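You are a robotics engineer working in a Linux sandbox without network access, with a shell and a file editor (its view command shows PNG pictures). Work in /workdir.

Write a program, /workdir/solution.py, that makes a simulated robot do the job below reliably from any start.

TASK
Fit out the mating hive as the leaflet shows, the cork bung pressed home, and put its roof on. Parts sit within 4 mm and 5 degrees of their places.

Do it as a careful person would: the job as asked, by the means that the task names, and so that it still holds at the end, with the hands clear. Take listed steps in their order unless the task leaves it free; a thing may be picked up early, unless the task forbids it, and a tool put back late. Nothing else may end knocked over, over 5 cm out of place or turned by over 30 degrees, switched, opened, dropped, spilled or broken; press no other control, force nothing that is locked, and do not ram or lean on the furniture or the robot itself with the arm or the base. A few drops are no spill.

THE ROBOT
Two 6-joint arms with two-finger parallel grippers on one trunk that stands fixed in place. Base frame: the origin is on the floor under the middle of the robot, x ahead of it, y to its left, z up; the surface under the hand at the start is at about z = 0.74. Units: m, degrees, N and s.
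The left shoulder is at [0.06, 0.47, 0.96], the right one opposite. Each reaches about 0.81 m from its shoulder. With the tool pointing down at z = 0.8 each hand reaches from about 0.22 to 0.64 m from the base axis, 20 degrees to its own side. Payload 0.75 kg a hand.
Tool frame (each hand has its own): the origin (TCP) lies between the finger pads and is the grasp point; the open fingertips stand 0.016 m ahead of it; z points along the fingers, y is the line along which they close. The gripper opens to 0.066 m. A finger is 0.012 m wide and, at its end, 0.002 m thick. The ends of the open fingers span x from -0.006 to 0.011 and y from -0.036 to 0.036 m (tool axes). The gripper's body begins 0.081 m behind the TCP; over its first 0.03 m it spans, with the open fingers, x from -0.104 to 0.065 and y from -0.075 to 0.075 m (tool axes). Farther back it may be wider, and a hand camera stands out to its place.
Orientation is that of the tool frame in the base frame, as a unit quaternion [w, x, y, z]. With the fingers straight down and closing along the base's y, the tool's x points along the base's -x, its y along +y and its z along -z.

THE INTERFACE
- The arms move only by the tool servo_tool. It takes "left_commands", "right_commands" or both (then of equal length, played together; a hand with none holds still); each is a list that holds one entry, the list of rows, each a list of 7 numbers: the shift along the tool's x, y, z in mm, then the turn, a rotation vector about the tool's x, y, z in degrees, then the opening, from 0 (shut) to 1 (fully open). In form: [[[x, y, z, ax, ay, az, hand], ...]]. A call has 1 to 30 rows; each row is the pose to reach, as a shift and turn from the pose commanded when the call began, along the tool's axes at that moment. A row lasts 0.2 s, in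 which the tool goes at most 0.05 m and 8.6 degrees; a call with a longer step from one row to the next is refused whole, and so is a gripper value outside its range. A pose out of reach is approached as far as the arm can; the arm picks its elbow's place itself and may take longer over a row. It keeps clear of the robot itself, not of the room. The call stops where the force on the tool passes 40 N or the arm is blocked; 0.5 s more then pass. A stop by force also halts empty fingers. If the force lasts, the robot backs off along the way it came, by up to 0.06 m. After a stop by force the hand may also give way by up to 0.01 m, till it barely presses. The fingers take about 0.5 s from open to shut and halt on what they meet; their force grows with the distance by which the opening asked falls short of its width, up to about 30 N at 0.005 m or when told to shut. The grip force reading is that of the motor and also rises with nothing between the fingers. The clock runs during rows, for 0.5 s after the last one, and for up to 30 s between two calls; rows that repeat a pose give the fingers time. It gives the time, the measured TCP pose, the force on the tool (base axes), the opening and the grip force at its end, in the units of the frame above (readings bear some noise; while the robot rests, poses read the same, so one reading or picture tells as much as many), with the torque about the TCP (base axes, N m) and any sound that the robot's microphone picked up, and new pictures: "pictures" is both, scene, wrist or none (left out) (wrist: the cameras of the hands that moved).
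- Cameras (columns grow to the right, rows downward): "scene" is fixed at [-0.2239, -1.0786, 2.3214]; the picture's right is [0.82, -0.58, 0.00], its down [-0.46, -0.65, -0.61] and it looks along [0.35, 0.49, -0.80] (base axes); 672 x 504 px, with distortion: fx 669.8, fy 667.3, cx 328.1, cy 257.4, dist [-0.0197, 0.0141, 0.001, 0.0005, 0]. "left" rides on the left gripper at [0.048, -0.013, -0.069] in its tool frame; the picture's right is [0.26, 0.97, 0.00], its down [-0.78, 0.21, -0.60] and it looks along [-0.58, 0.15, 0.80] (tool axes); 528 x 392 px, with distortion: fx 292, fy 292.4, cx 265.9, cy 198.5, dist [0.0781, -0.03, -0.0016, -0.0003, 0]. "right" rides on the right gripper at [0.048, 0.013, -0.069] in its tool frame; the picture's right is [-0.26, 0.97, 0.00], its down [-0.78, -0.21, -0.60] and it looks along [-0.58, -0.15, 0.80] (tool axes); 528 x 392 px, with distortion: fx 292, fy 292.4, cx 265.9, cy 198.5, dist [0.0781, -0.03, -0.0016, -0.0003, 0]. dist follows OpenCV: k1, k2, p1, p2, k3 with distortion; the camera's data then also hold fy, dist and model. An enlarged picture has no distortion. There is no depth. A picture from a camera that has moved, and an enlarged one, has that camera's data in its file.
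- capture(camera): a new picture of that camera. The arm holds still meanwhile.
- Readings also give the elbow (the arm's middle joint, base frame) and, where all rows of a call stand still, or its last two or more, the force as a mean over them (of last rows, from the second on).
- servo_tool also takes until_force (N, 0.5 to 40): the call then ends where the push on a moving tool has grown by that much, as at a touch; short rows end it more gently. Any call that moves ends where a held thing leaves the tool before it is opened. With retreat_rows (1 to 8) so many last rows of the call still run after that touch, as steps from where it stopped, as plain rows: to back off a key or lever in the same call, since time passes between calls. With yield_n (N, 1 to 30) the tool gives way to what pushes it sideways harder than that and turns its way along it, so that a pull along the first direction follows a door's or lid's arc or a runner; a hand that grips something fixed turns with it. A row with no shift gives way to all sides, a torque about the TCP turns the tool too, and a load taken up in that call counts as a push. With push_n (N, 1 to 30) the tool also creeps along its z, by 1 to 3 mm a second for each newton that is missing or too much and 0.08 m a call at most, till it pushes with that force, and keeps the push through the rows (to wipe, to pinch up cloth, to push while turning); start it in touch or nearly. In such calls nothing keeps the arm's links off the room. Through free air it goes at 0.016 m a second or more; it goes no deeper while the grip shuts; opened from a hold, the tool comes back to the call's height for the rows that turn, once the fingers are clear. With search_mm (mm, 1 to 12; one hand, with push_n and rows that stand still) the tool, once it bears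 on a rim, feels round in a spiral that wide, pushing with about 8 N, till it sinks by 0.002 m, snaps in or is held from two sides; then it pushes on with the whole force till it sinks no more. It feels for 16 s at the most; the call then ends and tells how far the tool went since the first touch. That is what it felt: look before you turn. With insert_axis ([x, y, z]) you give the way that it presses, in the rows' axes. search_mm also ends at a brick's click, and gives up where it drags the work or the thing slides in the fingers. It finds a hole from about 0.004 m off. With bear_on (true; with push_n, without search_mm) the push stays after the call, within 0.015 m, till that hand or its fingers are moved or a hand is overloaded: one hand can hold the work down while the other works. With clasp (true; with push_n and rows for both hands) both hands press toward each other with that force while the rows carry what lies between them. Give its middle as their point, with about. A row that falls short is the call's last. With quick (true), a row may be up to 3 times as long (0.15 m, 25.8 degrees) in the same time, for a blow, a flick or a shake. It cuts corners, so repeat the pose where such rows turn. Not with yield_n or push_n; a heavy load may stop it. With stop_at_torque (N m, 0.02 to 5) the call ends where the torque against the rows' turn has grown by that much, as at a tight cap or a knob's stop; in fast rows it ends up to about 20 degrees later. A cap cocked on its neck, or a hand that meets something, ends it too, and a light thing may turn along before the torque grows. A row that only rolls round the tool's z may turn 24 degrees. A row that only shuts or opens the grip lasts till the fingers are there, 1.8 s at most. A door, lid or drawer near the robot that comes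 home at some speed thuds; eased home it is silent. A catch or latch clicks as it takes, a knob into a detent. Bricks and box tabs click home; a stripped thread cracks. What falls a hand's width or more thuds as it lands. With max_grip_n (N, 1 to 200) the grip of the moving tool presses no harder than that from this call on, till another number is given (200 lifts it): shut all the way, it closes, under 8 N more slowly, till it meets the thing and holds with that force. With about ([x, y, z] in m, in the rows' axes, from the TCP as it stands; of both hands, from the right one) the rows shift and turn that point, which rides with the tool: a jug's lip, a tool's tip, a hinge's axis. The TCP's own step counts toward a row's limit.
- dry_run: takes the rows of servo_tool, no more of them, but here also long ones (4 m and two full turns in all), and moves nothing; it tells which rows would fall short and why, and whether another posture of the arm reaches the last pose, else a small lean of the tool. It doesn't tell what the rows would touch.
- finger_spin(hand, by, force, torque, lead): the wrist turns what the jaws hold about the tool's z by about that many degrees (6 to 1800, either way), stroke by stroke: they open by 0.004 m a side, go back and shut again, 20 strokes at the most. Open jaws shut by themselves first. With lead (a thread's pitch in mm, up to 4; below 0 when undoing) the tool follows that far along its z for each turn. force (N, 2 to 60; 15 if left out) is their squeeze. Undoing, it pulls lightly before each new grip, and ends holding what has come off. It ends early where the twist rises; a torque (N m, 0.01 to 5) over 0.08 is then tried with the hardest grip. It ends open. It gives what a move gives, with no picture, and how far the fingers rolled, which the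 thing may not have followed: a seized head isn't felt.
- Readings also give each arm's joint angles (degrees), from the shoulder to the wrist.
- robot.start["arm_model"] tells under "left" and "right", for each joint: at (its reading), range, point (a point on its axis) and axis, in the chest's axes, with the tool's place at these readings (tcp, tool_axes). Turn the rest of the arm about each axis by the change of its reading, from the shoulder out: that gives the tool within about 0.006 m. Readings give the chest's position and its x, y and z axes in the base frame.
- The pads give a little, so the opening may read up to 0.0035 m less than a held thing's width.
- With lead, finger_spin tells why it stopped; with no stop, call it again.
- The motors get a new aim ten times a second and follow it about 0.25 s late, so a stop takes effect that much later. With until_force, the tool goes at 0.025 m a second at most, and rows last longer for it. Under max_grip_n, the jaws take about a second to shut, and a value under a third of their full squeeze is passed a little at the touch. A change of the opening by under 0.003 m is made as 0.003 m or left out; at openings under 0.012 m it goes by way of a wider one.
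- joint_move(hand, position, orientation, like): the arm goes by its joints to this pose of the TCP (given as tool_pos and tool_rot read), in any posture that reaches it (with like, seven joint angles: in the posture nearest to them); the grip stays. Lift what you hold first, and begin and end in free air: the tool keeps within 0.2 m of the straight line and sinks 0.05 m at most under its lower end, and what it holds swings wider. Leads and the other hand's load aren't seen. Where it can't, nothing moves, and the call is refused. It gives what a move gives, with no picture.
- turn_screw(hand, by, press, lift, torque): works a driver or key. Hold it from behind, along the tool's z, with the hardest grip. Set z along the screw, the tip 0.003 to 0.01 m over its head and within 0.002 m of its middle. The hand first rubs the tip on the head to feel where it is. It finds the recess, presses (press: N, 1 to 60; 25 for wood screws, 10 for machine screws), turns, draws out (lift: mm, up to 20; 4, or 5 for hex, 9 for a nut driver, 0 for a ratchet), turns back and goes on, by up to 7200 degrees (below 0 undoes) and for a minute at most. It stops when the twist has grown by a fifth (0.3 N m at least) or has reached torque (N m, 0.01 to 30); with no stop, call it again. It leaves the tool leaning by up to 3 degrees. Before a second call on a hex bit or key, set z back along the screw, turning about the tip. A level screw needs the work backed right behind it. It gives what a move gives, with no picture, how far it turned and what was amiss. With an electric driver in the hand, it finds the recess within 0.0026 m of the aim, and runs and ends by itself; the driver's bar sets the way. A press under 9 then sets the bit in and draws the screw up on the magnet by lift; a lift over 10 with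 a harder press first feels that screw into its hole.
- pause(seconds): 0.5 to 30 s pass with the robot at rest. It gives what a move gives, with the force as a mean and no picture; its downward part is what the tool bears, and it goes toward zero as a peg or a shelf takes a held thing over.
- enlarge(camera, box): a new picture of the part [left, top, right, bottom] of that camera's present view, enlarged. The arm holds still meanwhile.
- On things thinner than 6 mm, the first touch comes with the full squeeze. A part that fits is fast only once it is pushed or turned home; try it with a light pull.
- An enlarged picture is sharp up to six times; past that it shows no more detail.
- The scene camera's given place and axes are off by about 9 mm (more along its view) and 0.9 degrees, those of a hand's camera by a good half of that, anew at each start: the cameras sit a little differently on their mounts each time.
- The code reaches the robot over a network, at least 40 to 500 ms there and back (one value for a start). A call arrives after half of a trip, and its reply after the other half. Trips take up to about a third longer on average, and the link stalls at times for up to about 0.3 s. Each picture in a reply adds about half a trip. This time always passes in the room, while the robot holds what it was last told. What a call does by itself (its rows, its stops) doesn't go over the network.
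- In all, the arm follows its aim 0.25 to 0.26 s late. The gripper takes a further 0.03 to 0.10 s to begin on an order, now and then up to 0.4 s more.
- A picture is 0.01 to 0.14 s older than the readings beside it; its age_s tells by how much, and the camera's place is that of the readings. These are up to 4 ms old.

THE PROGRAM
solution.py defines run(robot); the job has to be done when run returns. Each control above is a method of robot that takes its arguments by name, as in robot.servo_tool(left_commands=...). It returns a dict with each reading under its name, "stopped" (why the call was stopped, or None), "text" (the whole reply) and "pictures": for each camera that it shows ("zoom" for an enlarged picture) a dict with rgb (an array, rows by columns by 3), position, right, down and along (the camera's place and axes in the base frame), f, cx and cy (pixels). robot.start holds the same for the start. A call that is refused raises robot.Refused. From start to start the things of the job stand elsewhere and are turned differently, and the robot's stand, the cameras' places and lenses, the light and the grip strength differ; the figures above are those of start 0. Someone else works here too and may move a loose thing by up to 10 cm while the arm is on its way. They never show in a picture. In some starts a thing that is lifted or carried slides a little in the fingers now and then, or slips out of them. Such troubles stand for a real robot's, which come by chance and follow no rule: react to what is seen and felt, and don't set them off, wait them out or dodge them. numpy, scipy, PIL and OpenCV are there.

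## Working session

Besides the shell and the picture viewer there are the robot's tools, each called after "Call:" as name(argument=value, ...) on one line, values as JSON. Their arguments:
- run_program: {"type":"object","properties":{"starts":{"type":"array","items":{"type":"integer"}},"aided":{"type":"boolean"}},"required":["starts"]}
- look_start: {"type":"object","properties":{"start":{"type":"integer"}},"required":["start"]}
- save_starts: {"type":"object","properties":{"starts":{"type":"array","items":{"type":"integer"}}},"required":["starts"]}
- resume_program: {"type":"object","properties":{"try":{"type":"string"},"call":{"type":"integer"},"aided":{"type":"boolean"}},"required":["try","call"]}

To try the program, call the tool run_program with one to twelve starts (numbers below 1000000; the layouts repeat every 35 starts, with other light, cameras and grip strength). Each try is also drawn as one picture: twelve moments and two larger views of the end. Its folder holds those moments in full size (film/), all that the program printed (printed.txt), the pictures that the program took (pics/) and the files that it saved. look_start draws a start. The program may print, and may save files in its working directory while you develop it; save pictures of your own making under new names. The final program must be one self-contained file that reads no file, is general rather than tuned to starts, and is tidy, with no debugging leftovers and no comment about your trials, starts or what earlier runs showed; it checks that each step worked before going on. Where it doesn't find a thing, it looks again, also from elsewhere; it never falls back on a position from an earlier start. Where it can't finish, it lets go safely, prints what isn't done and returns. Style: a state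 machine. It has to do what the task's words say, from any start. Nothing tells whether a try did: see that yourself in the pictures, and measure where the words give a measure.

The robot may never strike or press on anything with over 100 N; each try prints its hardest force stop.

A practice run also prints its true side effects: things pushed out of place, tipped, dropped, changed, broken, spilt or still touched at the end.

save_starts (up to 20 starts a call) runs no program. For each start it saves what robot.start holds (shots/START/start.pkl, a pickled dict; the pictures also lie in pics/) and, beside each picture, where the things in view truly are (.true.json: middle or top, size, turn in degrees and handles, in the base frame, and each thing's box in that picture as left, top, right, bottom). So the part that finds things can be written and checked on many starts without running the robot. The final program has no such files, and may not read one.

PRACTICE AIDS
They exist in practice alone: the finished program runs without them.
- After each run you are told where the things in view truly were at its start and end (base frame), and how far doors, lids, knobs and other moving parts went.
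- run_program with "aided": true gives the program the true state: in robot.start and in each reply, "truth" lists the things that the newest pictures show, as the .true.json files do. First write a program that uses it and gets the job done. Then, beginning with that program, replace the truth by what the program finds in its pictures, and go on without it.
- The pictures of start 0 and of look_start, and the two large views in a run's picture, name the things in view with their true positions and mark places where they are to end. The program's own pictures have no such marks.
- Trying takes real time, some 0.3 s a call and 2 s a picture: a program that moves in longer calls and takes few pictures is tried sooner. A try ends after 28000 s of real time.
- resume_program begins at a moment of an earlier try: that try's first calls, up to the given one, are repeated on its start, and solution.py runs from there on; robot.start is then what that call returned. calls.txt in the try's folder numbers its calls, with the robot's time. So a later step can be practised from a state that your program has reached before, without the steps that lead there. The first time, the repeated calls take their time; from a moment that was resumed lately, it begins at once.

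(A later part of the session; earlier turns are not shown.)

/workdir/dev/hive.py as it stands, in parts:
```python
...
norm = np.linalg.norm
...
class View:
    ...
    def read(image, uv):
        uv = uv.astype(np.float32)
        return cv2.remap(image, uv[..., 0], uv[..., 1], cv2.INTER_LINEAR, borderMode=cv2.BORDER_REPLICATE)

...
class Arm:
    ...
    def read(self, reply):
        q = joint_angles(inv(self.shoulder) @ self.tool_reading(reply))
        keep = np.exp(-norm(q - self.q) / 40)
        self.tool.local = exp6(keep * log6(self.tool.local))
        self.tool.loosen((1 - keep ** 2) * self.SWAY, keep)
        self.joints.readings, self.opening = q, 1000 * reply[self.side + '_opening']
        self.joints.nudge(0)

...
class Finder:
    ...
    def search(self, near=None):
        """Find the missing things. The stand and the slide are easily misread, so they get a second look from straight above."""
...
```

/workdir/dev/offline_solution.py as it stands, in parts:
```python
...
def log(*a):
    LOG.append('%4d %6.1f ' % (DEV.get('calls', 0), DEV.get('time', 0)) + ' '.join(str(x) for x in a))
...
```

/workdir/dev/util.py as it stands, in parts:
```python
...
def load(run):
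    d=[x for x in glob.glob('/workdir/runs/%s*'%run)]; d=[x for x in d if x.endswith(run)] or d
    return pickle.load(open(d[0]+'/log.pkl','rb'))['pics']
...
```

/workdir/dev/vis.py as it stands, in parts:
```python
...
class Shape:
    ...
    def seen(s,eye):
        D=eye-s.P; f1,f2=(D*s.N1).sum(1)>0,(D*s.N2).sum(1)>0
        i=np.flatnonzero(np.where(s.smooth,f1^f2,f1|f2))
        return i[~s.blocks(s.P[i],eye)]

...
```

```bash
cd /workdir; cat > dev/floatdrift.py <<'E'
import pickle,glob,sys,re,numpy as np
np.set_printoptions(precision=1,suppress=True)
for d in sys.argv[1:]:
    h=pickle.load(open(d+'/log.pkl','rb'))['history']
    ev=[(int(l.split()[0]),float(l.split()[1]),' '.join(l.split()[2:4])) for l in open(d+'/log.txt') if re.search(r'RELEASED|== drag|push',l)]
    rows=[]
    for call,truth in h:
        box=[t for t in truth if t['name']=='hive box']
        if not box: continue
        b=box[0]; a=np.radians(b['yaw']); R=np.array([[np.cos(a),-np.sin(a),0],[np.sin(a),np.cos(a),0],[0,0,1]])
        o=np.array(b['centre'])*1000*(1,1,0)+R@(0,15,0)
        row={}
        for t in truth:
            p=(np.array(t['centre'])*1000-o)@R
            if t['name']=='syrup feeder' and np.linalg.norm(p-(67.5,0,840))<6: row['F']=p[:2]-(67.5,0)
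            if t['name']=='feeder float':
                for s in (-1,1):
                    if np.linalg.norm(p-(67.5,27.6*s,840))<8 and p[2]<841.5: row['f%+d'%s]=p[:2]-(67.5,27.6*s)
        if row: rows.append((call,row,b))
    print(d); seen={}
    items=[(c,0,'%s t=%.0f'%(e,t)) for c,t,e in ev]
    for call,row,b in rows:
        ch={k:v for k,v in row.items() if k not in seen or np.abs(seen[k]-v).max()>0.3}
        if ch: items.append((call,-1,'      '+' '.join('%s %s'%kv for kv in ch.items())+' box %s %s'%(b['centre'][:2],b['yaw'])))
        seen.update(ch)
    for c,_,s in sorted(items): print(c,s)
E
python3 dev/floatdrift.py runs/018_start148 runs/018_start156 runs/018_start152
```

```text
runs/018_start148
62       F [0.2 1.2] box [0.478, -0.057] -91.0
69 RELEASED feeder t=155
96       f-1 [-1.3  1.8] box [0.478, -0.057] -91.0
103 RELEASED float t=226
137       f+1 [-1.3  2.6] box [0.478, -0.057] -91.0
138       F [-0.8  1.2] box [0.478, -0.057] -91.0
144 RELEASED float t=294
218       F [1.2 2.2] f+1 [-0.3  2.6] f-1 [1.7 1.8] box [0.478, -0.057] -91.0
224 RELEASED excluder t=442
310 RELEASED frame t=604
374 RELEASED frame t=699
422       F [1.2 1.2] box [0.477, -0.055] -91.0
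428 RELEASED frame t=779
477       F [1.2 0.2] f+1 [-0.3  1.6] f-1 [1.7 0.8] box [0.478, -0.055] -91.0
478       F [1.2 1.2] box [0.478, -0.055] -91.0
482       f+1 [-0.3  2.6] box [0.478, -0.055] -91.0
490 RELEASED slide t=881
516 RELEASED crown t=936
554 RELEASED crown t=1003
584       F [2.2 1.2] f+1 [0.7 2.6] f-1 [2.7 0.8] box [0.478, -0.054] -91.0
584 push 12 t=1064
588       F [1.2 1.2] box [0.478, -0.054] -91.0
594 RELEASED cork t=1075
643 RELEASED cage t=1161
697 RELEASED roof t=1248
runs/018_start156
108       F [-1.   0.4] box [0.656, -0.116] 172.0
115 RELEASED feeder t=289
147       f+1 [-2.6 -1.2] box [0.656, -0.116] 172.0
148       F [-0.9 -0.6] f+1 [-2.5 -2.2] box [0.656, -0.116] 172.0
154 RELEASED float t=377
194       f-1 [-1.9 -1.4] box [0.656, -0.116] 172.0
195       F [-0.7 -1.6] f-1 [-1.8 -2.4] box [0.656, -0.116] 172.0
196       F [-0.9 -0.6] f-1 [-1.9 -1.4] box [0.656, -0.116] 172.0
200 RELEASED float t=470
228 RELEASED cork t=545
239       f-1 [-0.9 -1.3] box [0.656, -0.116] 172.0
239 == drag t=593
240       F [-0.7 -1.6] f-1 [-1.8 -2.4] f+1 [-2.4 -3.1] box [0.465, -0.262] 172.0
246 RELEASED box t=606
322       f+1 [-1.4 -3. ] box [0.465, -0.262] 172.0
323       F [ 1.3 -2.1] f-1 [-0.4 -2.1] f+1 [ 0.1 -2.5] box [0.463, -0.263] 171.0
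329 RELEASED excluder t=748
393 RELEASED frame t=869
465 RELEASED frame t=1002
538       F [ 0.3 -1.4] f-1 [ 0.3 -3.1] f+1 [ 0.8 -3.7] box [0.466, -0.265] 172.0
544 RELEASED frame t=1144
581 RELEASED slide t=1214
633 RELEASED slide t=1293
662 RELEASED crown t=1346
700 RELEASED crown t=1418
723       F [ 1.3 -1.3] f-1 [ 1.3 -3. ] f+1 [ 1.7 -3.6] box [0.467, -0.265] 172.0
723 push 12 t=1464
733 RELEASED cork t=1475
778 RELEASED cage t=1549
833 RELEASED roof t=1625
runs/018_start152
83       F [-0.7 -0.9] box [0.507, -0.019] -84.0
90 RELEASED feeder t=270
126       f+1 [-1.7 -0.2] box [0.507, -0.019] -84.0
127       f+1 [-0.7 -0.3] box [0.507, -0.019] -84.0
133 RELEASED float t=369
167       f-1 [-2.4  0.7] box [0.507, -0.019] -84.0
168       f+1 [-0.8 -1.3] box [0.507, -0.019] -84.0
174 RELEASED float t=462
266       F [ 0.4 -0. ] f-1 [1.7 1.3] f+1 [-1.7 -0.2] box [0.506, -0.021] -84.0
272 RELEASED excluder t=662
357 RELEASED frame t=839
418 RELEASED frame t=947
460       F [ 0.3 -1. ] f+1 [ 0.3 -0.5] box [0.505, -0.018] -84.0
466 RELEASED frame t=1038
534 RELEASED slide t=1189
572 RELEASED crown t=1265
613       F [ 0.4 -0. ] f+1 [0.4 0.5] box [0.505, -0.018] -84.0
613 push 12 t=1369
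614       F [ 1.4 -0.1] f-1 [2.7 1.2] f+1 [1.4 0.4] box [0.505, -0.017] -84.0
623 RELEASED cork t=1381
657 RELEASED cage t=1454
700       f-1 [2.8 2.2] f+1 [0.4 0.5] box [0.505, -0.017] -84.0
707 RELEASED roof t=1553
```

```bash
cd /workdir; awk '$1>=175 && $1<=224' runs/018_start148/log.txt | grep -v -E 'settle|swing' | cut -c1-190; echo; awk '$1>=225 && $1<=272' runs/018_start152/log.txt | grep -v -E 'settle|swing' | cut -c1-190
```

```text
 178  385.7 == insert excluder 
 182  389.5   pic 60 left box True 0.62/1 0.62/0 len 2505 moved [ 0.2 -0.2  0.1 -0.1  0.  -0.1] vs truth [ 1.5  0.4 -0.1] tilt 0/0
 182  389.5   pic 60 left excluder True 0.68/4 0.68/1 len 481 moved [-0.4 -0.4  0.6  0.   1.3 -0.2] vs truth [ 1.1 -0.6 -1. ] tilt 1/1
 183  389.5   pic 61 right box True 0.70/3 0.70/1 len 2196 moved [ 0.5  0.8 -0.1  0.1 -0.  -0.1] vs truth [ 1.5  0.4 -0.2] tilt 0/0
 183  389.5   pic 61 right excluder True 0.77/1 0.66/4 len 291 moved [ 0.1  0.1  0.  -0.   0.   0.1] vs truth [ 1.  -0.3 -1. ] tilt 1/1
 191  400.3   pic 62 left box True 0.63/1 0.63/0 len 2534 moved [-0.  -0.1  0.1 -0.   0.  -0. ] vs truth [ 1.5  0.4 -0.1] tilt 0/0
 191  400.3   pic 62 left excluder True 0.67/1 0.67/0 len 639 moved [-0.1 -0.1  0.1  0.1  0.  -0.1] vs truth [ 0.9 -0.4 -1.1] tilt 0/0
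 192  400.3   pic 63 right box True 0.68/2 0.69/1 len 2337 moved [ 0.3  0.1 -0.1  0.1 -0.  -0. ] vs truth [ 1.6  0.4 -0.2] tilt 0/0
 192  400.3   pic 63 right excluder True 0.77/1 0.77/0 len 293 moved [ 0.  0.  0. -0.  0.  0.] vs truth [ 1.  -0.2 -1. ] tilt 0/0
 194  405.0   lower 103.0 height 104.6 at [  0.5   0.5 104.3   0.2  -0.2   0.1] 
 196  406.1   pic 64 left box True 0.62/0 0.62/0 len 2516 moved [ 0.1 -0.   0.  -0.  -0.  -0. ] vs truth [ 1.6  0.4 -0.2] tilt 0/0
 196  406.1   pic 64 left excluder True 0.66/0 0.66/0 len 501 moved [ 0.  -0.2  0.   0.  -0.1 -0.1] vs truth [ 1.4 -0.4 -0.7] tilt 1/0
 197  406.1   pic 65 right box True 0.69/3 0.68/2 len 2293 moved [-0.   0.1  0.2  0.   0.  -0. ] vs truth [ 1.6  0.4 -0.2] tilt 0/0
 197  406.1   pic 65 right excluder True 0.77/0 0.73/1 len 291 moved [ 0.   0.   0.  -0.   0.   0.1] vs truth [ 1.4 -0.3 -0.7] tilt 1/0
 198  409.3   lower 99.5 height 100.6 at [  1.5  -0.3 100.3   0.3  -0.2   0.1] 
 198  409.3   gate 110.0 True height 100.6 at [  1.5  -0.3 100.3   0.3  -0.2   0.1] (4.8s)
 201  411.7   pic 66 left box True 0.63/0 0.63/0 len 2455 moved [ 0.  0.  0. -0. -0. -0.] vs truth [ 1.6  0.4 -0.2] tilt 0/0
 201  411.7   pic 66 left excluder True 0.63/0 0.63/0 len 599 moved [-0.1 -0.1  0.  -0.  -0.  -0.1] vs truth [ 1.1  0.1 -1.2] tilt 1/0
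 202  411.7   pic 67 right box True 0.69/1 0.69/1 len 2300 moved [ 0.  -0.1 -0.1 -0.   0.  -0. ] vs truth [ 1.6  0.4 -0.2] tilt 0/0
 202  411.7   pic 67 right excluder True 0.77/1 0.77/0 len 291 moved [ 0.  0.  0. -0.  0.  0.] vs truth [ 1.1  0.2 -1.2] tilt 1/0
 203  414.9   lower 86.5 height 88.0 at [ 0.1 -0.1 87.9 -0.1  0.1  0.1] 
 205  416.0   pic 68 left box True 0.65/0 0.65/0 len 2298 moved [ 0.  0. -0. -0. -0.  0.] vs truth [ 1.6  0.4 -0.2] tilt 0/0
 205  416.0   pic 68 left excluder True 0.62/0 0.62/1 len 621 moved [ 0.  -0.2  0.   0.  -0.1 -0.1] vs truth [ 1.4 -0.2 -1.2] tilt 0/0
 206  416.0   pic 69 right box True 0.68/2 0.68/1 len 2149 moved [-0.   0.1  0.1  0.   0.  -0. ] vs truth [ 1.6  0.4 -0.2] tilt 0/0
 206  416.0   pic 69 right excluder True 0.78/0 0.65/3 len 291 moved [ 0.1  0.   0.  -0.   0.   0.1] vs truth [ 1.4 -0.1 -0.2] tilt 0/0
 208  422.6   lower 24.5 height 26.2 at [ 0.2 -0.9 26.1 -0.1  0.2 -0.3] 
 208  422.6   gate 93.5 True height 26.2 at [ 0.2 -0.9 26.1 -0.1  0.2 -0.3] (3.1s)
 211  425.1   pic 70 left box True 0.70/1 0.70/0 len 1892 moved [ 0.  0.  0. -0. -0.  0.] vs truth [ 1.6  0.4 -0.2] tilt 0/0
 211  425.1   pic 70 left excluder True 0.69/2 0.69/1 len 519 moved [-0.1  0.   0.   0.1 -0.2  0.1] vs truth [ 1.6  0.1 -1.1] tilt 1/0
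 212  425.1   pic 71 right box True 0.64/8 0.64/6 len 817 moved [-0.3  0.3  0.6  0.   0.1  0. ] vs truth [ 1.6  0.4 -0.2] tilt 0/0
 212  425.1   pic 71 right excluder True 0.76/0 0.78/2 len 216 moved [ 0.  0.  0. -0.  0.  0.] vs truth [ 1.5 -0.1 -0.4] tilt 1/0
 213  428.8   lower 11.5 height 12.9 at [-0.2 -0.9 12.7  0.1 -0.2 -0.1] 
 215  429.9   pic 72 left box True 0.71/1 0.71/0 len 1924 moved [-0.  -0.1  0.  -0.  -0.  -0. ] vs truth [ 1.6  0.5 -0.2] tilt 0/0
 215  429.9   pic 72 left excluder True 0.66/0 0.66/0 len 483 moved [ 0.1 -0.   0.1  0.1 -0.1  0.2] vs truth [ 1.   0.3 -1.2] tilt 1/0
 216  429.9   pic 73 right box True 0.72/7 0.72/4 len 588 moved [-0.2  0.1  0.4 -0.   0.  -0. ] vs truth [ 1.6  0.5 -0.2] tilt 0/0
 216  429.9   pic 73 right excluder True 0.73/0 0.77/1 len 219 moved [-0.  0. -0.  0.  0. -0.] vs truth [ 1.   0.2 -0.3] tilt 1/0
 217  433.6   lower -1.5 height 0.1 at [ 0.  -0.6  0.  -0.1  0.  -0.1] 
 217  433.6   gate 18.5 True height 0.1 at [ 0.  -0.6  0.  -0.1  0.  -0.1] (3.5s)
 217  433.6 == release excluder 
 218  435.6     jaws right 21 -> 21.1 force 0.1 
 221  440.5     jaws right 66 -> 65.9 force 0.1 
 223  441.7   pic 74 right box True 0.65/12 0.65/4 len 2199 moved [ 1.  -0.5 -0.6 -0.  -0.2  0. ] vs truth [ 1.6  0.5 -0.2] tilt 0/0
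 223  441.7   pic 74 right excluder True 0.76/2 0.77/3 len 335 moved [ 0.4 -1.3  1.3  0.2  1.  -0.1] vs truth [ 1.4 -0.3  0.8] tilt 0/1
 224  441.7   pic 75 left box True 0.70/2 0.70/0 len 2275 moved [ 0.1 -0.   0.1  0.  -0.   0. ] vs truth [ 1.6  0.5 -0.2] tilt 0/0
 224  441.7   pic 75 left excluder True 0.69/2 0.70/1 len 507 moved [ 0.1  0.4 -1.1 -0.1  1.   0. ] vs truth [ 1.1 -1.1 -0.3] tilt 0/2
 224  441.7 RELEASED excluder off [ 0.5 -0.9  0.2  0.2  2.  -0.1] TRUE [-0.3  1.4  0.4] tilt 0 yaw -0 (2.0s)
 224  441.7 PLAN frame 9.0 L35>air R35>box (5.3s)
 224  441.7 STAGE None 
 224  441.7 PLAN frame 9.0 L35>air R35>box (6.0s)
 224  441.7 == reach frame 

 225  592.5   pic 69 left box True 0.58/2 0.59/1 len 2497 moved [-0.1  0.   0.2  0.   0.   0. ] vs truth [5.3 3.  0.1] tilt 0/0
 225  592.5   pic 69 left excluder True 0.64/1 0.64/0 len 697 moved [ 0.3  0.   0.6 -0.1 -0.2  0.2] vs truth [ 5.5  2.5 -0.3] tilt 1/1
 226  592.5   pic 70 right box True 0.73/2 0.73/2 len 2678 moved [-0.1 -0.2 -0.3 -0.   0.1 -0. ] vs truth [5.3 3.1 0.1] tilt 0/0
 226  592.5   pic 70 right excluder True 0.76/1 0.75/0 len 321 moved [-0.1 -0.1 -0.   0.  -0.  -0.1] vs truth [ 5.5  2.5 -0.3] tilt 1/1
 227  597.1   lower 99.5 height 105.2 at [  1.4  -0.7 104.8  -0.3  -0.5  -0. ] 
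 227  597.1   gate 110.0 False height 105.2 at [  1.4  -0.7 104.8  -0.3  -0.5  -0. ] (3.5s)
 230  600.1   pic 71 left box True 0.59/1 0.59/0 len 2319 moved [-0.   0.1  0.1  0.   0.   0. ] vs truth [5.3 3.1 0.1] tilt 0/0
 230  600.1   pic 71 left excluder True 0.63/0 0.64/0 len 697 moved [ 0.   0.  -0.2  0.  -0.  -0. ] vs truth [ 5.7  3.2 -0.8] tilt 1/0
 231  600.1   pic 72 right box True 0.73/1 0.73/0 len 2545 moved [ 0.2  0.  -0.1  0.  -0.   0. ] vs truth [5.3 3.  0.1] tilt 0/0
 231  600.1   pic 72 right excluder True 0.76/1 0.76/0 len 321 moved [-0. -0.  0.  0. -0. -0.] vs truth [ 5.7  2.3 -0.7] tilt 1/0
 236  610.5   lower 103.0 height 98.8 at [-1.3  0.4 98.6  0.2  0.2 -0. ] 
 238  611.8   pic 73 left box True 0.59/2 0.59/0 len 2562 moved [ 0.2  0.1  0.1  0.  -0.   0. ] vs truth [5.3 3.1 0.1] tilt 0/0
 238  611.8   pic 73 left excluder True 0.60/0 0.60/0 len 694 moved [ 0.1  0.1  0.   0.  -0.1 -0. ] vs truth [ 5.5  3.2 -0.3] tilt 1/0
 239  611.8   pic 74 right box True 0.72/3 0.72/2 len 2502 moved [-0.3  0.3  0.3  0.1  0.1 -0. ] vs truth [5.3 3.1 0.1] tilt 0/0
 239  611.8   pic 74 right excluder True 0.77/1 0.69/6 len 316 moved [-0.1 -0.  -0.   0.   0.  -0.1] vs truth [ 5.5  3.1 -0.3] tilt 1/0
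 240  615.8   lower 99.5 height 97.9 at [ 1.1 -0.6 97.8 -0.  -0.2  0.2] 
 240  615.8   gate 110.0 True height 97.9 at [ 1.1 -0.6 97.8 -0.  -0.2  0.2] (3.3s)
 243  618.7   pic 75 left box True 0.59/0 0.59/0 len 2495 moved [-0.  0. -0.  0.  0.  0.] vs truth [5.3 3.1 0.1] tilt 0/0
 243  618.7   pic 75 left excluder True 0.62/1 0.61/0 len 697 moved [ 0.1  0.   0.1  0.1 -0.1  0. ] vs truth [ 5.7  2.4 -0.7] tilt 1/0
 244  618.7   pic 76 right box True 0.73/6 0.73/4 len 2530 moved [ 0.1  0.2 -0.3  0.  -0.  -0. ] vs truth [5.3 3.1 0.1] tilt 0/0
 244  618.7   pic 76 right excluder True 0.76/1 0.66/7 len 313 moved [-0. -0. -0.  0.  0. -0.] vs truth [ 5.6  2.4 -0.7] tilt 1/0
 246  624.7   lower 86.5 height 87.5 at [-0.2 -0.2 87.4  0.1 -0.3 -0.1] 
 248  626.1   pic 77 left box True 0.61/3 0.61/0 len 2644 moved [-0.1 -0.2 -0.1 -0.   0.  -0. ] vs truth [5.3 3.1 0.1] tilt 0/0
 248  626.1   pic 77 left excluder True 0.58/1 0.59/0 len 687 moved [ 0.1  0.2 -0.6  0.1 -0.2 -0.1] vs truth [ 5.4  3.3 -0.9] tilt 1/0
 249  626.1   pic 78 right box True 0.74/10 0.74/5 len 2438 moved [-0.5 -0.1  0.4  0.   0.1 -0. ] vs truth [5.2 3.1 0.1] tilt 0/0
 249  626.1   pic 78 right excluder True 0.78/1 0.78/1 len 236 moved [-0.1 -0.  -0.   0.   0.  -0.1] vs truth [5.4 3.1 0. ] tilt 1/0
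 251  633.4   lower 24.5 height 25.9 at [-0.  -0.6 25.8 -0.1 -0.  -0. ] 
 251  633.4   gate 93.5 True height 25.9 at [-0.  -0.6 25.8 -0.1 -0.  -0. ] (3.2s)
 254  636.2   pic 79 left box True 0.65/1 0.65/0 len 2590 moved [-0.  -0.1  0.  -0.   0.  -0. ] vs truth [5.3 3.1 0.1] tilt 0/0
 254  636.2   pic 79 left excluder True 0.64/1 0.64/0 len 536 moved [ 0.  -0.2  0.  -0.  -0.2 -0. ] vs truth [ 5.2  3.2 -0.3] tilt 1/0
 255  636.2   pic 80 right box True 0.64/11 0.65/6 len 1046 moved [-0.2  0.1  0.3  0.1  0.2  0. ] vs truth [5.2 3.  0.1] tilt 0/0
 255  636.2   pic 80 right excluder True 0.77/0 0.78/1 len 239 moved [-0. -0. -0.  0.  0. -0.] vs truth [ 5.2  3.2 -0.4] tilt 1/0
 261  647.5   lower 11.5 height 10.9 at [ 0.6 -0.1 10.8  0.1  0.3  0.2] 
 263  648.9   pic 81 left box True 0.67/1 0.67/0 len 2615 moved [-0.1  0.1 -0.  -0.   0.   0. ] vs truth [5.2 3.  0.1] tilt 0/0
 263  648.9   pic 81 left excluder True 0.61/1 0.64/5 len 494 moved [ 0.1  0.5  0.3  0.  -0.2  0.1] vs truth [ 4.9  3.3 -0.8] tilt 0/0
 264  648.9   pic 82 right box True 0.63/6 0.66/1 len 752 moved [-0.1  0.3  0.1  0.   0.1  0. ] vs truth [5.3 3.  0.1] tilt 0/0
 264  648.9   pic 82 right excluder True 0.76/1 0.75/1 len 241 moved [-0.  -0.1 -0.   0.   0.  -0.1] vs truth [4.9 3.4 0.3] tilt 0/0
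 265  653.0   lower -1.5 height 0.6 at [ 0.3 -0.4  0.3 -0.3 -0.2 -0. ] 
 265  653.0   gate 18.5 True height 0.6 at [ 0.3 -0.4  0.3 -0.3 -0.2 -0. ] (2.4s)
 265  653.0 == release excluder 
 266  654.9     jaws right 21 -> 21.2 force 0.1 
 269  660.7     jaws right 66 -> 65.5 force 0.0 
 271  662.0   pic 83 right box True 0.67/10 0.67/2 len 2420 moved [ 1.1 -0.5 -0.5 -0.  -0.1  0.1] vs truth [6.3 5.  0.1] tilt 0/0
 271  662.0   pic 83 right excluder True 0.78/2 0.78/4 len 347 moved [-0.3 -1.3  1.2  0.1  1.4 -0.3] vs truth [6.9 3.2 1. ] tilt 0/1
 272  662.0   pic 84 left box True 0.66/12 0.66/0 len 2403 moved [ 0.2 -0.1  0.1 -0.  -0.   0. ] vs truth [6.3 5.1 0.1] tilt 0/0
 272  662.0   pic 84 left excluder True 0.64/2 0.66/1 len 415 moved [-0.   0.3 -0.8  0.2 -0.6  0. ] vs truth [6.5 3.8 0.2] tilt 0/1
 272  662.0 RELEASED excluder off [-0.3 -1.   0.4  0.2  0.8 -0.3] TRUE [-0.2  0.7  0.3] tilt 0 yaw 0 
 272  662.0 PLAN frame 9.0 L35>air R35>box (4.1s)
 272  662.0 STAGE None 
 272  662.0 PLAN frame 9.0 L35>air R35>box (3.9s)
 272  662.0 == reach frame 
```

View /workdir/start0/pics/000_scene.png

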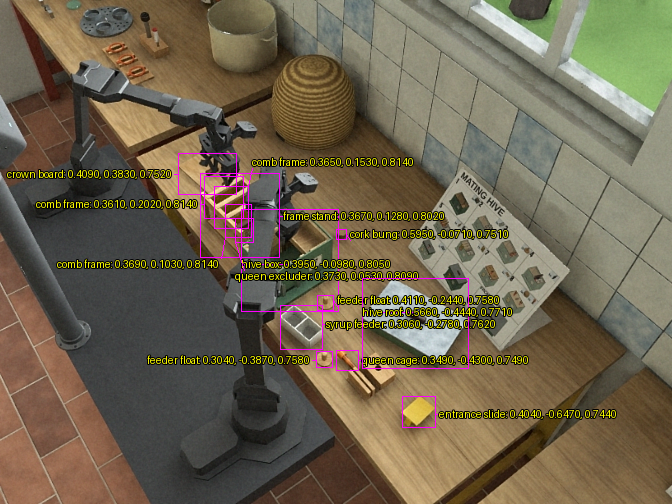

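```bash
cd /workdir; ls start0/pics; cat start0/pics/000_scene.json | head -c 1500; echo; ls shots/0/pics; python3 -c "
import json;d=json.load(open('shots/0/pics/000_scene.true.json'))
print(json.dumps(d)[:3000])"; sed -n 1,270p src/g_plan.py
```

```text
000_left.json
000_left.png
000_right.json
000_right.png
000_scene.json
000_scene.png
{"position": [-0.2239, -1.0786, 2.3214], "right": [0.8164, -0.5774, 0.0], "down": [-0.4595, -0.6497, -0.6056], "along": [0.3497, 0.4945, -0.7957], "f": 669.8, "cx": 328.1, "cy": 257.4, "fy": 667.3, "dist": [-0.0197, 0.0141, 0.001, 0.0005, 0], "model": "radial", "age_s": 0.085}
000_left.json
000_left.png
000_left.true.json
000_right.json
000_right.png
000_right.true.json
000_scene.json
000_scene.png
000_scene.true.json
{"time_s": 0.0, "things": [{"name": "hive box", "centre": [0.395, -0.098, 0.805], "size": [0.216, 0.169, 0.131], "yaw": 3.0, "tilt": 0, "foot_top_z": [0.74, 0.871], "box": [241, 209, 338, 311]}, {"name": "comb frame", "centre": [0.361, 0.202, 0.814], "size": [0.016, 0.129, 0.1], "yaw": -85.0, "tilt": 0, "foot_top_z": [0.764, 0.864], "box": [204, 176, 243, 218]}, {"name": "comb frame", "centre": [0.365, 0.153, 0.814], "size": [0.016, 0.129, 0.1], "yaw": -85.0, "tilt": 0, "foot_top_z": [0.764, 0.864], "box": [214, 186, 248, 228]}, {"name": "comb frame", "centre": [0.369, 0.103, 0.814], "size": [0.016, 0.129, 0.1], "yaw": -85.0, "tilt": 0, "foot_top_z": [0.764, 0.864], "box": [225, 204, 251, 237]}, {"name": "queen excluder", "centre": [0.373, 0.053, 0.809], "size": [0.016, 0.129, 0.109], "yaw": -85.0, "tilt": 0, "foot_top_z": [0.755, 0.864], "box": [235, 218, 253, 242]}, {"name": "syrup feeder", "centre": [0.306, -0.278, 0.762], "size": [0.054, 0.112, 0.044], "yaw": 10.0, "tilt": 0, "foot_top_z": [0.74, 0.784], "box": [280,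 305, 322, 349]}, {"name": "feeder float", "centre": [0.304, -0.387, 0.758], "size": [0.044, 0.044, 0.036], "yaw": 133.0, "tilt": 0, "foot_top_z": [0.74, 0.776], "box": [316, 351, 332, 367]}, {"name": "feeder float", "centre": [0.411, -0.244, 0.758], "size": [0.044, 0.044, 0.036], "yaw": -104.0, "tilt": 0, "foot_top_z": [0.74, 0.776], "box": [317, 295, 333, 310]}, {"name": "entrance slide", "centre": [0.404, -0.647, 0.744], "size": [0.05, 0.026, 0.084], "yaw": -79.0, "tilt": 71, "foot_top_z": [0.719, 0.77], "box": [402, 396, 435, 427]}, {"name": "crown board", "centre": [0.409, 0.383, 0.752], "size": [0.206, 0.129, 0.024], "yaw": -83.0, "tilt": 0, "foot_top_z": [0.74, 0.764], "box": [178, 153, 236, 194]}, {"name": "queen cage", "centre": [0.349, -0.43, 0.749], "size": [0.022, 0.022, 0.067], "yaw": 4.0, "tilt": 85, "foot_top_z": [0.734, 0.765], "box": [336, 350, 358, 370]}, {"name": "hive roof", "centre": [0.566, -0.444, 0.771], "size": [0.241, 0.164, 0.062], "yaw": -70.0, "tilt": 0, "foot_top_z": [0.74, 0.802], "box": [362, 278, 468, 368]}, {"name": "cork bung", "centre": [0.595, -0.071, 0.751], "size": [0.03, 0.03, 0.022], "yaw": 36.0, "tilt": 0, "foot_top_z": [0.74, 0.761], "box": [336, 229, 346, 239]}, {"name": "frame stand", "centre": [0.367, 0.128, 0.802], "size": [0.2, 0.139, 0.125], "yaw": -85.0, "tilt": 0, "foot_top_z": [0.74, 0.865], "box": [200, 173, 279, 257]}]}


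# --------------------------------------------------------------------------------------- planning

Leg = namedtuple('Leg', 'arm grip site')    # an arm takes a thing with a grip and brings it to a site
MIDAIR = [shift(x, y, BENCH + z) @ turn('z', heading) for x, y, z, heading in zip(*grid((300, 380), (-40, 40), (290, 330), range(0, 360, 20)))]


def on_bench(shape, rest, x, y, heading):
    """The pose of a shape that lies on the bench, turned as in rest, with its middle over x, y."""
    middle = apply(rest, shape.middle)[0]
    return shift(x, y, BENCH) @ turn('z', heading) @ shift(-middle[0], -middle[1], -apply(rest, shape.corners)[:, 2].min()) @ rest


def present_grip(thing):
    """The grip in which a thing is, with some leeway for how it differs from the one that was meant."""
    return Grip(inv(thing.local), thing.holder.grip.width, np.inf, 2.0)


class Planner:
    """Chooses arms and grips, and where a thing has to be put down or handed over on its way."""
    REGRASP, HANDOVER = 6.0, 5.0

    def __init__(self, cell):
        self.cell, self.tried = cell, Counter()

    def shun(self, arm, tool):
        """Make a tool pose, on a thing or at a site, dearer for an arm, so that a new try goes another way."""
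        self.tried[arm, tool.tobytes()] += 1

    def shunned(self, arm, tool):
        return 4 * self.tried[arm, tool.tobytes()]

    @staticmethod
    def reach(arm, tools, rise):
        """The strain of a move between each tool pose and that far above it, and the readings on the way."""
        q = arm.solve(shift(z=np.array([0, 0.15, 0.45, 1]) * rise).reshape(4, *[1] * (tools.ndim - 2), 4, 4) @ tools)
        return strain(q).max(0), q

    def postures(self, arm, thing, grips, site, bodies, taking):
        """For each symmetry and grip, the cost of taking the thing from the site, or else of leaving it there."""
        T = site.pose
        cost, q = self.reach(arm, T @ thing.kind.symmetry[:, None] @ np.array([grip.tool for grip in grips]), max(site.rise, HOVER))
        widths, leeway = (np.broadcast_to(values, cost.shape) for values in zip(*[(grip.width, grip.leeway) for grip in grips]))
        for width in np.unique(widths):
            which = np.isfinite(cost) & (widths == width)
            if which.any():
                balls = arm.balls(q[:, which], min(width + 2 * (ROOM if taking else SLACK), OPEN))
                gap = clearance(*balls, bodies + [(thing.shape, T)] * taking, 4.0).min(0)
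                cost[which] += 4 - gap + reserve((0.5 - gap - leeway[which]) / (0.5 + GRAZE))
        return cost

    def table(self, thing, grips, site, taking=True):
        """The cost at a site for each arm and grip, in one row, at the best symmetry."""
        bodies = self.cell.room + self.cell.bodies(thing)
        cost = np.array([self.postures(arm, thing, grips, site, bodies, taking).min(0) for arm in self.cell.arms])
        if grips[-1].leeway:
            cost[:, -1] += self.shunned(thing.holder, site.local @ thing.holder.grip.tool)
        return cost.ravel()

    def free_spots(self, thing, reserved=(), rests=None):
        """Sites on the bench with room all round: the nearest to the right arm, and the nearest to both arms."""
        x, y = grid(np.arange(290, 620, 20), np.arange(-740, 440, 20))
        left, right = (np.hypot(x - arm.shoulder[0, 3], y - arm.shoulder[1, 3]) for arm in self.cell.arms)
        bodies, sites = self.cell.room[2:] + self.cell.bodies(thing) + list(reserved), []
        headings = (0,) if len(thing.kind.symmetry) > 2 else range(0, 360 // len(thing.kind.symmetry), 30)
        for rest in rests or thing.kind.rests:
            half = np.ptp(apply(rest, thing.shape.corners)[:, :2], axis=0) / 2
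            footprint = np.stack(grid(*[np.linspace(-h, h, 2 + int(h / 10)) for h in half], [3]), 1)
            for heading in headings:
                T = on_bench(thing.shape, rest, x, y, heading)
                probes = apply(shift(x, y, BENCH) @ turn('z', heading), footprint)
                gap = clearance(probes, 0.0, bodies, 45.0)
                gap[(probes[..., :2] < self.cell.corner + 5).any((1, 2))] = 0
                for cost in (np.abs(right - 380), np.maximum(right, left - 60)):
                    best = np.where(gap > 14, cost - 3 * gap, np.inf).argmin()
                    if gap[best] > 14:
                        sites.append(Site(None, T[best], ()))
        return sites

    def berths(self, thing):
        """Free sites in the stand and in the block."""
        sites = [Site(getattr(self.cell, base), local, gates) for base, local, gates in thing.kind.berths]
        return [site for site in sites if site.base.known and
                clearance(apply(site.pose, thing.shape.probes), 0.0, self.cell.bodies(thing, site.base)) > 5]

    def handovers(self, thing, grips, giver, givable):
        """For each grip of the giver and of the taker, the cost of the best handover, and the thing's pose in it."""
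        tools, turned = np.array([grip.tool for grip in grips]), thing.kind.symmetry[:, None] @ np.array([grip.tool for grip in grips])
        cost, where = np.full((len(grips),) * 2, np.inf), np.zeros((len(grips),) * 2, int)
        if np.ptp((tools @ PINCH)[:, :3, 3], axis=0).max() < 10:
            return cost, where
        poses, taker = np.array(MIDAIR)[:, None] @ shift(z=-thing.shape.high[2]), giver.other
        giving, taking = self.reach(giver, poses @ tools, HOVER)[0], self.reach(taker, poses[:, None] @ turned, HOVER)[0]
        centres, radii = map(np.array, zip(*[taker.hand_balls(grip.width + 2 * ROOM) for grip in grips]))
        centres = apply(shift(z=[-HOVER, -12, 0, 12, HOVER])[:, None, None] @ turned, centres)
        for k in np.flatnonzero(givable & np.isfinite(giving).any(0)):
            gap = clearance(centres, radii[0], giver.hand_bodies(tools[k], grips[k].width + 2 * ROOM), 20.0).min(0)
            total = (giving[:, k, None, None] + taking + np.where(gap > 7, (20 - gap) / 5, np.inf)).min(1)
            cost[k], where[k] = total.min(0), total.argmin(0)
        return cost, where

    def ways(self, thing, rounds):
        """The grips, and for each arm and grip the least cost of getting the thing into it, with the legs that do so.

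        Each round allows the thing to be put down twice and handed over once."""
        arms, grips = self.cell.arms, list(thing.kind.grips)
        if thing.holder:
            grips.append(present_grip(thing))
        count, own = len(grips), np.array([grip.cost + self.shunned(arm, grip.tool) for arm in arms for grip in grips])
        if thing.holder:
            cost = np.where(np.arange(2 * count) == (arms.index(thing.holder) + 1) * count - 1, 0, np.inf)
        else:
            cost = self.table(thing, grips, thing.whereabouts) + own
        legs = [[Leg(arms[k // count], grips[k % count], None)] for k in range(2 * count)]

        def offer(k, price, source, site):
            if price < cost[k]:
                cost[k] = price
                legs[k] = legs[source][:-1] + [legs[source][-1]._replace(site=site), Leg(arms[k // count], grips[k % count], None)]

        sites = [(site, self.table(thing, grips, site)) for site in self.berths(thing) + self.free_spots(thing)] if rounds else []
        for _ in range(rounds):
            for site, there in 2 * sites:
                source = (cost + there).argmin()
                for k, price in enumerate(cost[source] + there[source] + self.REGRASP + there + own):
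                    offer(k, price, source, site)
            for first, giver in zip((0, count), arms):
                passing, where = self.handovers(thing, grips, giver, np.isfinite(cost[first:first + count]))
                passing += cost[first:first + count, None] + own[count - first:2 * count - first] + self.HANDOVER
                for k, source in enumerate(passing.argmin(0)):
                    site = Site(None, MIDAIR[where[source, k]] @ shift(z=-thing.shape.high[2]), None)
                    offer(count - first + k, passing[source, k], first + source, site)
        return grips, cost, legs

    def plan(self, thing, goals):
        """The cost and the legs of the best way to bring the thing to one of these sites."""
        best = np.inf, None
        for rounds, enough in enumerate((self.HANDOVER + 2, 2 * DEAR, np.inf)):
            grips, cost, legs = self.ways(thing, rounds)
            for goal in goals:
                total = cost + self.table(thing, grips, goal, taking=False)
                k = total.argmin()
                if total[k] < best[0]:
                    best = total[k], legs[k][:-1] + [legs[k][-1]._replace(site=goal)]
            if best[0] < enough:
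                break
        return best


class Stager:
    """Decides what has to be moved before a step: the box, to where the remaining steps can be done, or a thing in the way."""
    HOPELESS, WORTH = 200.0, 22.0

    def __init__(self, cell, planner):
        self.cell, self.planner, self.homes = cell, planner, {}

    def errand(self, thing, site):
        """What to move next, for this thing to get to this site, and the sites to choose from."""
        room = thing.site and self.make_room(thing)
        if room:
            return room
        urgent = self.planner.plan(thing, [site])[0] >= DEAR
        better = self.better_place(urgent)
        if better:
            place, blockers = better
            if not blockers:
                return self.cell.box, [Site(None, place, ())]
            if urgent or len(self.cell.fitted) > 2:
                track = [(self.cell.box.shape, T) for T in self.track(place)]
                return blockers[0], self.planner.free_spots(blockers[0], track)
        return thing, [site]

    def plan(self, thing, goals):
        """The cost and the legs of moving a thing to one of these sites."""
        return self.drag(thing, goals[0].pose) if thing in self.cell.vessels else self.planner.plan(thing, goals)

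    def taking(self, thing):
        """The cost of taking a thing from where it is, for each arm and grip."""
        return np.tile([grip.cost for grip in thing.kind.grips], 2) + self.planner.table(thing, thing.kind.grips, thing.whereabouts)

    def make_room(self, thing):
        """A neighbour that keeps the fingers from a thing, with a site close to its own place where it would not; or None."""
        cell, offers = self.cell, []
        limit = min(self.taking(thing).min(), self.HOPELESS) - self.WORTH
        for other in cell.on_bench() if limit > 0 else ():
            near = clearance(apply(thing.pose, thing.shape.probes), 0.0, [(other.shape, other.pose)], 60.0) < 60
            if near and other not in (thing, cell.box, *thing.bases):
                here, ring = other.pose, apply(turn('z', np.arange(0, 360, 30)), (30, 0, 0))[:, 0]
                places = shift(*ring.T) @ self.homes.setdefault(other, here)
                probes = apply(places, other.shape.probes)
                gaps = clearance(probes, 0.0, cell.room[2:] + cell.bodies(other, *cell.contents(other)), 20.0)
                for k in np.flatnonzero((gaps > 1) & (probes[..., :2] > cell.corner).all((1, 2))):
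                    other.local = places[k]
                    offers.append((self.taking(thing).min() + (20 - gaps[k]) / 4, other, [Site(None, places[k], ())]))
                other.local = here
        offers = sorted((offer for offer in offers if offer[0] < limit), key=lambda offer: offer[0])
        return next(((other, goals) for _, other, goals in offers[:6] if self.plan(other, goals)[0] < DEAR), None)

    def effort(self, place, urgent, ignored=(), limit=np.inf):
        """Roughly what the remaining steps cost with the box at this place, and with these things out of its way.

        If the next step is urgent, that is hard to do as things stand, it is planned in full."""
        cell, total = self.cell, 0.0
        fitted, saved = list(cell.fitted), [(thing.site, thing.parent, thing.local) for thing in cell.things]
        cell.box.local = place
        for thing in ignored:
            thing.site = None
        while len(cell.fitted) < len(STEPS) and total < limit:
            thing, site = cell.task()
            taking = np.tile([grip.cost for grip in thing.kind.grips], 2) if thing in ignored else self.taking(thing)
            leaving = self.planner.table(thing, thing.kind.grips, site, taking=False)
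            indirect = taking.min() + leaving.min() + Planner.REGRASP * (1 + 2 / max((leaving < DEAR).sum(), 1))
            if urgent and np.isfinite(indirect) and cell.fitted == fitted and thing not in ignored:
                indirect = self.planner.plan(thing, [site])[0]
            total += min((taking + leaving).min(), indirect, self.HOPELESS)
            thing.site, thing.parent, thing.local = site, site.base, site.local
            cell.fitted.append(thing)
        cell.fitted[:] = fitted
        for thing, state in zip(cell.things, saved):
            thing.site, thing.parent, thing.local = state
        return total

    def track(self, places):
        """The box's poses on its straight ways to these places."""
        here = self.cell.box.pose
        return here + np.linspace(0.15, 1, 8)[:, None, None] * (places - here)[..., None, :, :]

    def drag(self, thing, place):
        """The cost and the legs of dragging a thing to a place. A pull in line with its middle keeps it from turning."""
        grips, site, way = thing.kind.grips, Site(None, place, ()), (inv(thing.pose) @ place)[:2, 3]
        points = np.array([(grip.tool @ PINCH)[:2, 3] for grip in grips])
        along, across = np.array([way, way[::-1] * (1, -1)]) @ points.T / norm(way)
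        bodies = self.cell.room + self.cell.bodies(thing, *self.cell.contents(thing))
        there = np.concatenate([self.planner.postures(arm, thing, grips, site, bodies, False)[0] for arm in self.cell.arms])
        cost = np.tile(np.abs(across) / 20 + 3 * (along < 0), 2) + self.taking(thing) + there
        arm, k = divmod(cost.argmin(), len(grips))
        return cost.min(), [Leg(self.cell.arms[arm], grips[k], site)] if np.isfinite(cost.min()) else None

    def better_place(self, urgent):
        """A place that is worth dragging the box to, with the small parts that lie in the way; or None."""
        cell, box = self.cell, self.cell.box
        if np.isinf(self.taking(box).min()):
            return None
        best = self.effort(box.pose, urgent) - self.WORTH, None
        if best[0] < self.WORTH:
            return None
        x, y = grid(np.arange(340, 620, 20), np.arange(-480, 120, 20))
        places = shift(x, y, BENCH) @ pose(rotation=box.pose[:3, :3])
        outline = apply(self.track(places), box.shape.probes[box.shape.probes[:, 2] < 14]).reshape(len(places), -1, 3)
        right, left = np.hypot(x - 60, y + 470), np.hypot(x - 60, y - 470)
        price = np.abs(right - 440) / 25 + left / 100 + norm(places[:, :2, 3] - box.pose[:2, 3], axis=1) / 100
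        price[(outline[..., 0].min(1) < cell.corner[0] - 10) | (norm(places[:, :2, 3] - box.pose[:2, 3], axis=1) < 40)] = np.inf
        loose = [thing for thing in cell.on_bench() if thing is not box]
        gaps = np.array([clearance(outline, 0.0, [(thing.shape, thing.pose)], 30.0) for thing in loose])
        for thing, gap in zip(loose, gaps):
            now = clearance(apply(box.pose, box.shape.probes), 0.0, [(thing.shape, thing.pose)], 30.0)
            gap[gap > now - 1] = 30
            movable = thing.shape.radius < 70 and thing in cell.parts and self.taking(thing).min() < DEAR
            price += np.where(gap > 12, (30 - gap) / 18, Planner.REGRASP if movable else np.inf)
        for tried in range(40):
            k = price.argmin()
            if np.isfinite(price[k]) and (tried < 8 or best[0] > 3 * DEAR):
                blockers = [thing for thing, gap in zip(loose, gaps) if gap[k] <= 12]
                cost = self.drag(box, places[k])[0] / 2 + Planner.REGRASP * len(blockers)
                if cost < best[0]:
                    cost += self.effort(places[k], urgent, blockers, best[0] - cost)
                    best = min(best, (cost, (places[k], blockers)), key=lambda b: b[0])
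                price[np.hypot(x - x[k], y - y[k]) < 45] = np.inf
        return best[1]
```

```bash
cd /workdir; cat > dev/floatdrift2.py <<'E'
import pickle,glob,sys,re,numpy as np
np.set_printoptions(precision=1,suppress=True)
for d in sys.argv[1:]:
    h=dict(pickle.load(open(d+'/log.pkl','rb'))['history'] or [])
    L=open(d+'/log.txt').read().splitlines()
    rel=[i for i,l in enumerate(L) if '== release excluder' in l]
    if not rel: continue
    i=rel[-1]; call=int(L[i].split()[0])
    plan=[l for l in L[:i] if 'PLAN excluder' in l and 'NONE' not in l][-1].split('PLAN excluder')[1]
    def state(truth,R=None,o=None):
        b=[t for t in truth if t['name']=='hive box']
        if R is None:
            if not b: return None,None,{}
            b=b[0]; a=np.radians(b['yaw']); R=np.array([[np.cos(a),-np.sin(a),0],[np.sin(a),np.cos(a),0],[0,0,1]]); o=np.array(b['centre'])*1000*(1,1,0)+R@(0,15,0)
        row={}
        for t in truth:
            p=(np.array(t['centre'])*1000-o)@R
            if t['name']=='hive box': row['B']=p[0]
            if t['name']=='queen excluder': row['E']=p[0]-23
            if t['name']=='syrup feeder': row['F']=p[0]-67.5
            if t['name']=='feeder float': row['f%+d'%np.sign(p[1])]=p[0]-67.5
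        return R,o,row
    R,o,r0=state(h[call])
    if R is None: continue
    s=''
    for c in (call,call+1,call+2,call+6):
        r=state(h.get(c,[]),R,o)[2]; s+=' | '+' '.join('%s%.1f'%(k[0],r[k]) for k in sorted(r))
    print(d[9:],plan.split()[-2 if 's)' in plan else -1],s)
E
python3 dev/floatdrift2.py runs/018_* runs/019_*
```

```text
start140 R24>box  | B-0.0 E-0.2 F1.5 f0.9 f2.1 | B-0.0 E0.8 F1.5 f2.0 f3.1 | B-0.0 E0.8 F1.5 f2.0 f3.1 | B-0.0 E0.8 F1.5 f2.0 f3.1
start142 R24>box  | B-0.0 E-1.4 F0.1 f-0.9 f0.2 | B-0.0 E-1.4 F1.1 f0.1 f1.2 | B-0.0 E-1.4 F1.1 f0.1 f1.2 | B-0.0 E-1.4 F1.1 f0.1 f1.2
start143 R24>box  | B-0.0 E0.5 F-0.9 f-0.9 f-0.9 | B1.0 E1.5 F2.1 f1.1 f0.1 | B1.0 E1.5 F2.1 f1.1 f0.1 | B1.0 E1.5 F2.1 f1.1 f0.1
start144 R35>box  | B-0.0 E0.7 F0.2 f0.8 f1.7 | B4.0 E3.8 F5.2 f3.8 f5.7 | B4.0 E3.8 F5.2 f3.8 f5.7 | B4.0 E3.8 F5.2 f3.8 f5.7
start147 R24>box  | B-0.0 E0.4 F1.2 f0.2 f1.8 | B-0.0 E0.4 F1.2 f1.5 f2.7 | B-0.0 E0.4 F1.2 f1.5 f2.7 | B-0.0 E0.4 F1.2 f1.5 f2.7
start148 R24>box  | B-0.0 E-1.3 F-0.8 f-1.3 f-1.3 | B-0.0 E-0.3 F1.2 f-0.3 f1.7 | B-0.0 E-0.3 F1.2 f-0.3 f1.7 | B-0.0 E-0.3 F1.2 f-0.3 f1.7
start152 R24>box  | B0.0 E-0.2 F-0.7 f-0.8 f-2.4 | B1.9 E1.7 F2.3 f0.2 f3.6 | B1.9 E1.7 F2.3 f0.2 f3.6 | B1.9 E1.7 F2.3 f0.2 f3.6
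start153 R24>box  | B-0.0 E1.0 F0.2 f-2.0 f-1.7 | B0.2 E1.2 F2.0 f2.0 f0.3 | B0.2 E1.2 F2.0 f2.0 f0.3 | B0.2 E1.2 F2.0 f2.0 f0.3
start155 L24>box  | B0.0 E-0.1 F1.3 f1.5 f0.2 | B1.0 E-0.1 F2.2 f2.5 f1.2 | B1.0 E-0.1 F2.2 f2.5 f1.2 | B1.0 E-0.1 F2.2 f2.5 f1.2
start156 R24>box  | B0.0 E-0.8 F-0.7 f-1.4 f-1.8 | B1.8 E1.2 F3.4 f2.6 f1.2 | B1.8 E1.2 F3.4 f2.6 f1.2 | B1.8 E1.2 F3.4 f2.6 f1.2
start159 L24>box  | B-0.0 E-0.5 F1.1 f2.1 f2.1 | B-0.0 E-0.5 F1.1 f2.1 f2.1 | B-0.0 E-0.5 F1.1 f2.1 f2.1 | B-0.0 E-0.5 F1.1 f2.1 f2.1
start157 L12>box  | B-0.0 E0.8 F-0.7 f-0.7 f-0.5 | B-0.0 E0.8 F2.2 f1.5 f1.7 | B-0.0 E0.8 F2.2 f1.5 f1.7 | B-0.0 E0.8 F2.2 f1.5 f1.7
start176 R24>box  | B-0.0 E-0.4 F-0.6 f0.4 f-1.7 | B2.0 E1.6 F2.5 f3.5 f0.3 | B2.0 E1.6 F3.5 f3.5 f1.3 | B2.0 E1.6 F3.5 f3.5 f1.3
start178 R24>box  | B-0.0 E0.6 F-0.9 f-1.9 f-0.9 | B-0.0 E0.6 F1.1 f0.1 f1.1 | B-0.0 E-0.5 F1.1 f0.1 f1.1 | B-0.0 E-0.5 F1.1 f0.1 f1.1
start179 R24>box  | B-0.0 E0.7 F-0.8 f-1.2 f0.7 | B1.0 E0.7 F2.2 f0.8 f1.7 | B1.0 E0.7 F2.2 f0.8 f1.7 | B1.0 E0.7 F2.2 f0.8 f1.7
start180 R35>box  | B-0.0 E-1.0 F0.5 f-0.5 f0.5 | B1.0 E0.0 F2.5 f0.5 f1.5 | B1.0 E0.0 F2.5 f0.5 f1.5 | B1.0 E0.0 F2.5 f0.5 f1.5
start181 R24>box  | B-0.0 E0.0 F-0.5 f-0.5 f0.5 | B-0.0 E1.0 F1.5 f-0.5 f0.5 | B-0.0 E1.0 F1.5 f-0.5 f0.5 | B-0.0 E1.0 F1.5 f-0.5 f0.5
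start184 R35>box  | B0.0 E-0.5 F-1.0 f0.1 f-2.0 | B1.0 E0.5 F2.0 f1.1 f2.0 | B1.0 E0.5 F2.0 f1.1 f2.0 | B1.0 E0.5 F2.0 f1.1 f2.0
start185 L24>box  | B0.0 E-0.3 F-0.5 f0.4 f0.6 | B0.0 E-0.3 F0.5 f1.4 f1.6 | B0.0 E-0.3 F0.5 f1.4 f1.6 | B0.0 E-0.3 F0.5 f1.4 f1.6
start186 R12>box  | B-0.0 E0.6 F0.9 f1.3 f0.6 | B-0.0 E0.6 F0.9 f1.3 f0.6 | B-0.0 E0.6 F0.9 f1.3 f0.6 | B-0.0 E0.6 F0.9 f1.3 f0.6
start189 L45>box  | B0.0 E1.0 F1.6 f1.6 f1.5 | B3.0 E3.1 F4.7 f5.7 f3.7 | B3.0 E3.1 F4.7 f5.7 f3.7 | B3.0 E3.1 F4.7 f5.7 f3.7
start192 L12>box  | B-0.0 E0.5 F-0.7 f-1.0 f-1.4 | B-0.0 E0.5 F1.5 f0.2 f0.5 | B-0.0 E0.5 F1.5 f0.2 f0.5 | B-0.0 E0.5 F1.5 f0.2 f0.5
start193 R24>box  | B-0.0 E0.0 F0.9 f-0.6 f0.4 | B-0.0 E0.0 F0.9 f-0.6 f0.4 | B-0.0 E0.0 F0.9 f-0.6 f0.4 | B-0.0 E0.0 F0.9 f-0.6 f0.4
```

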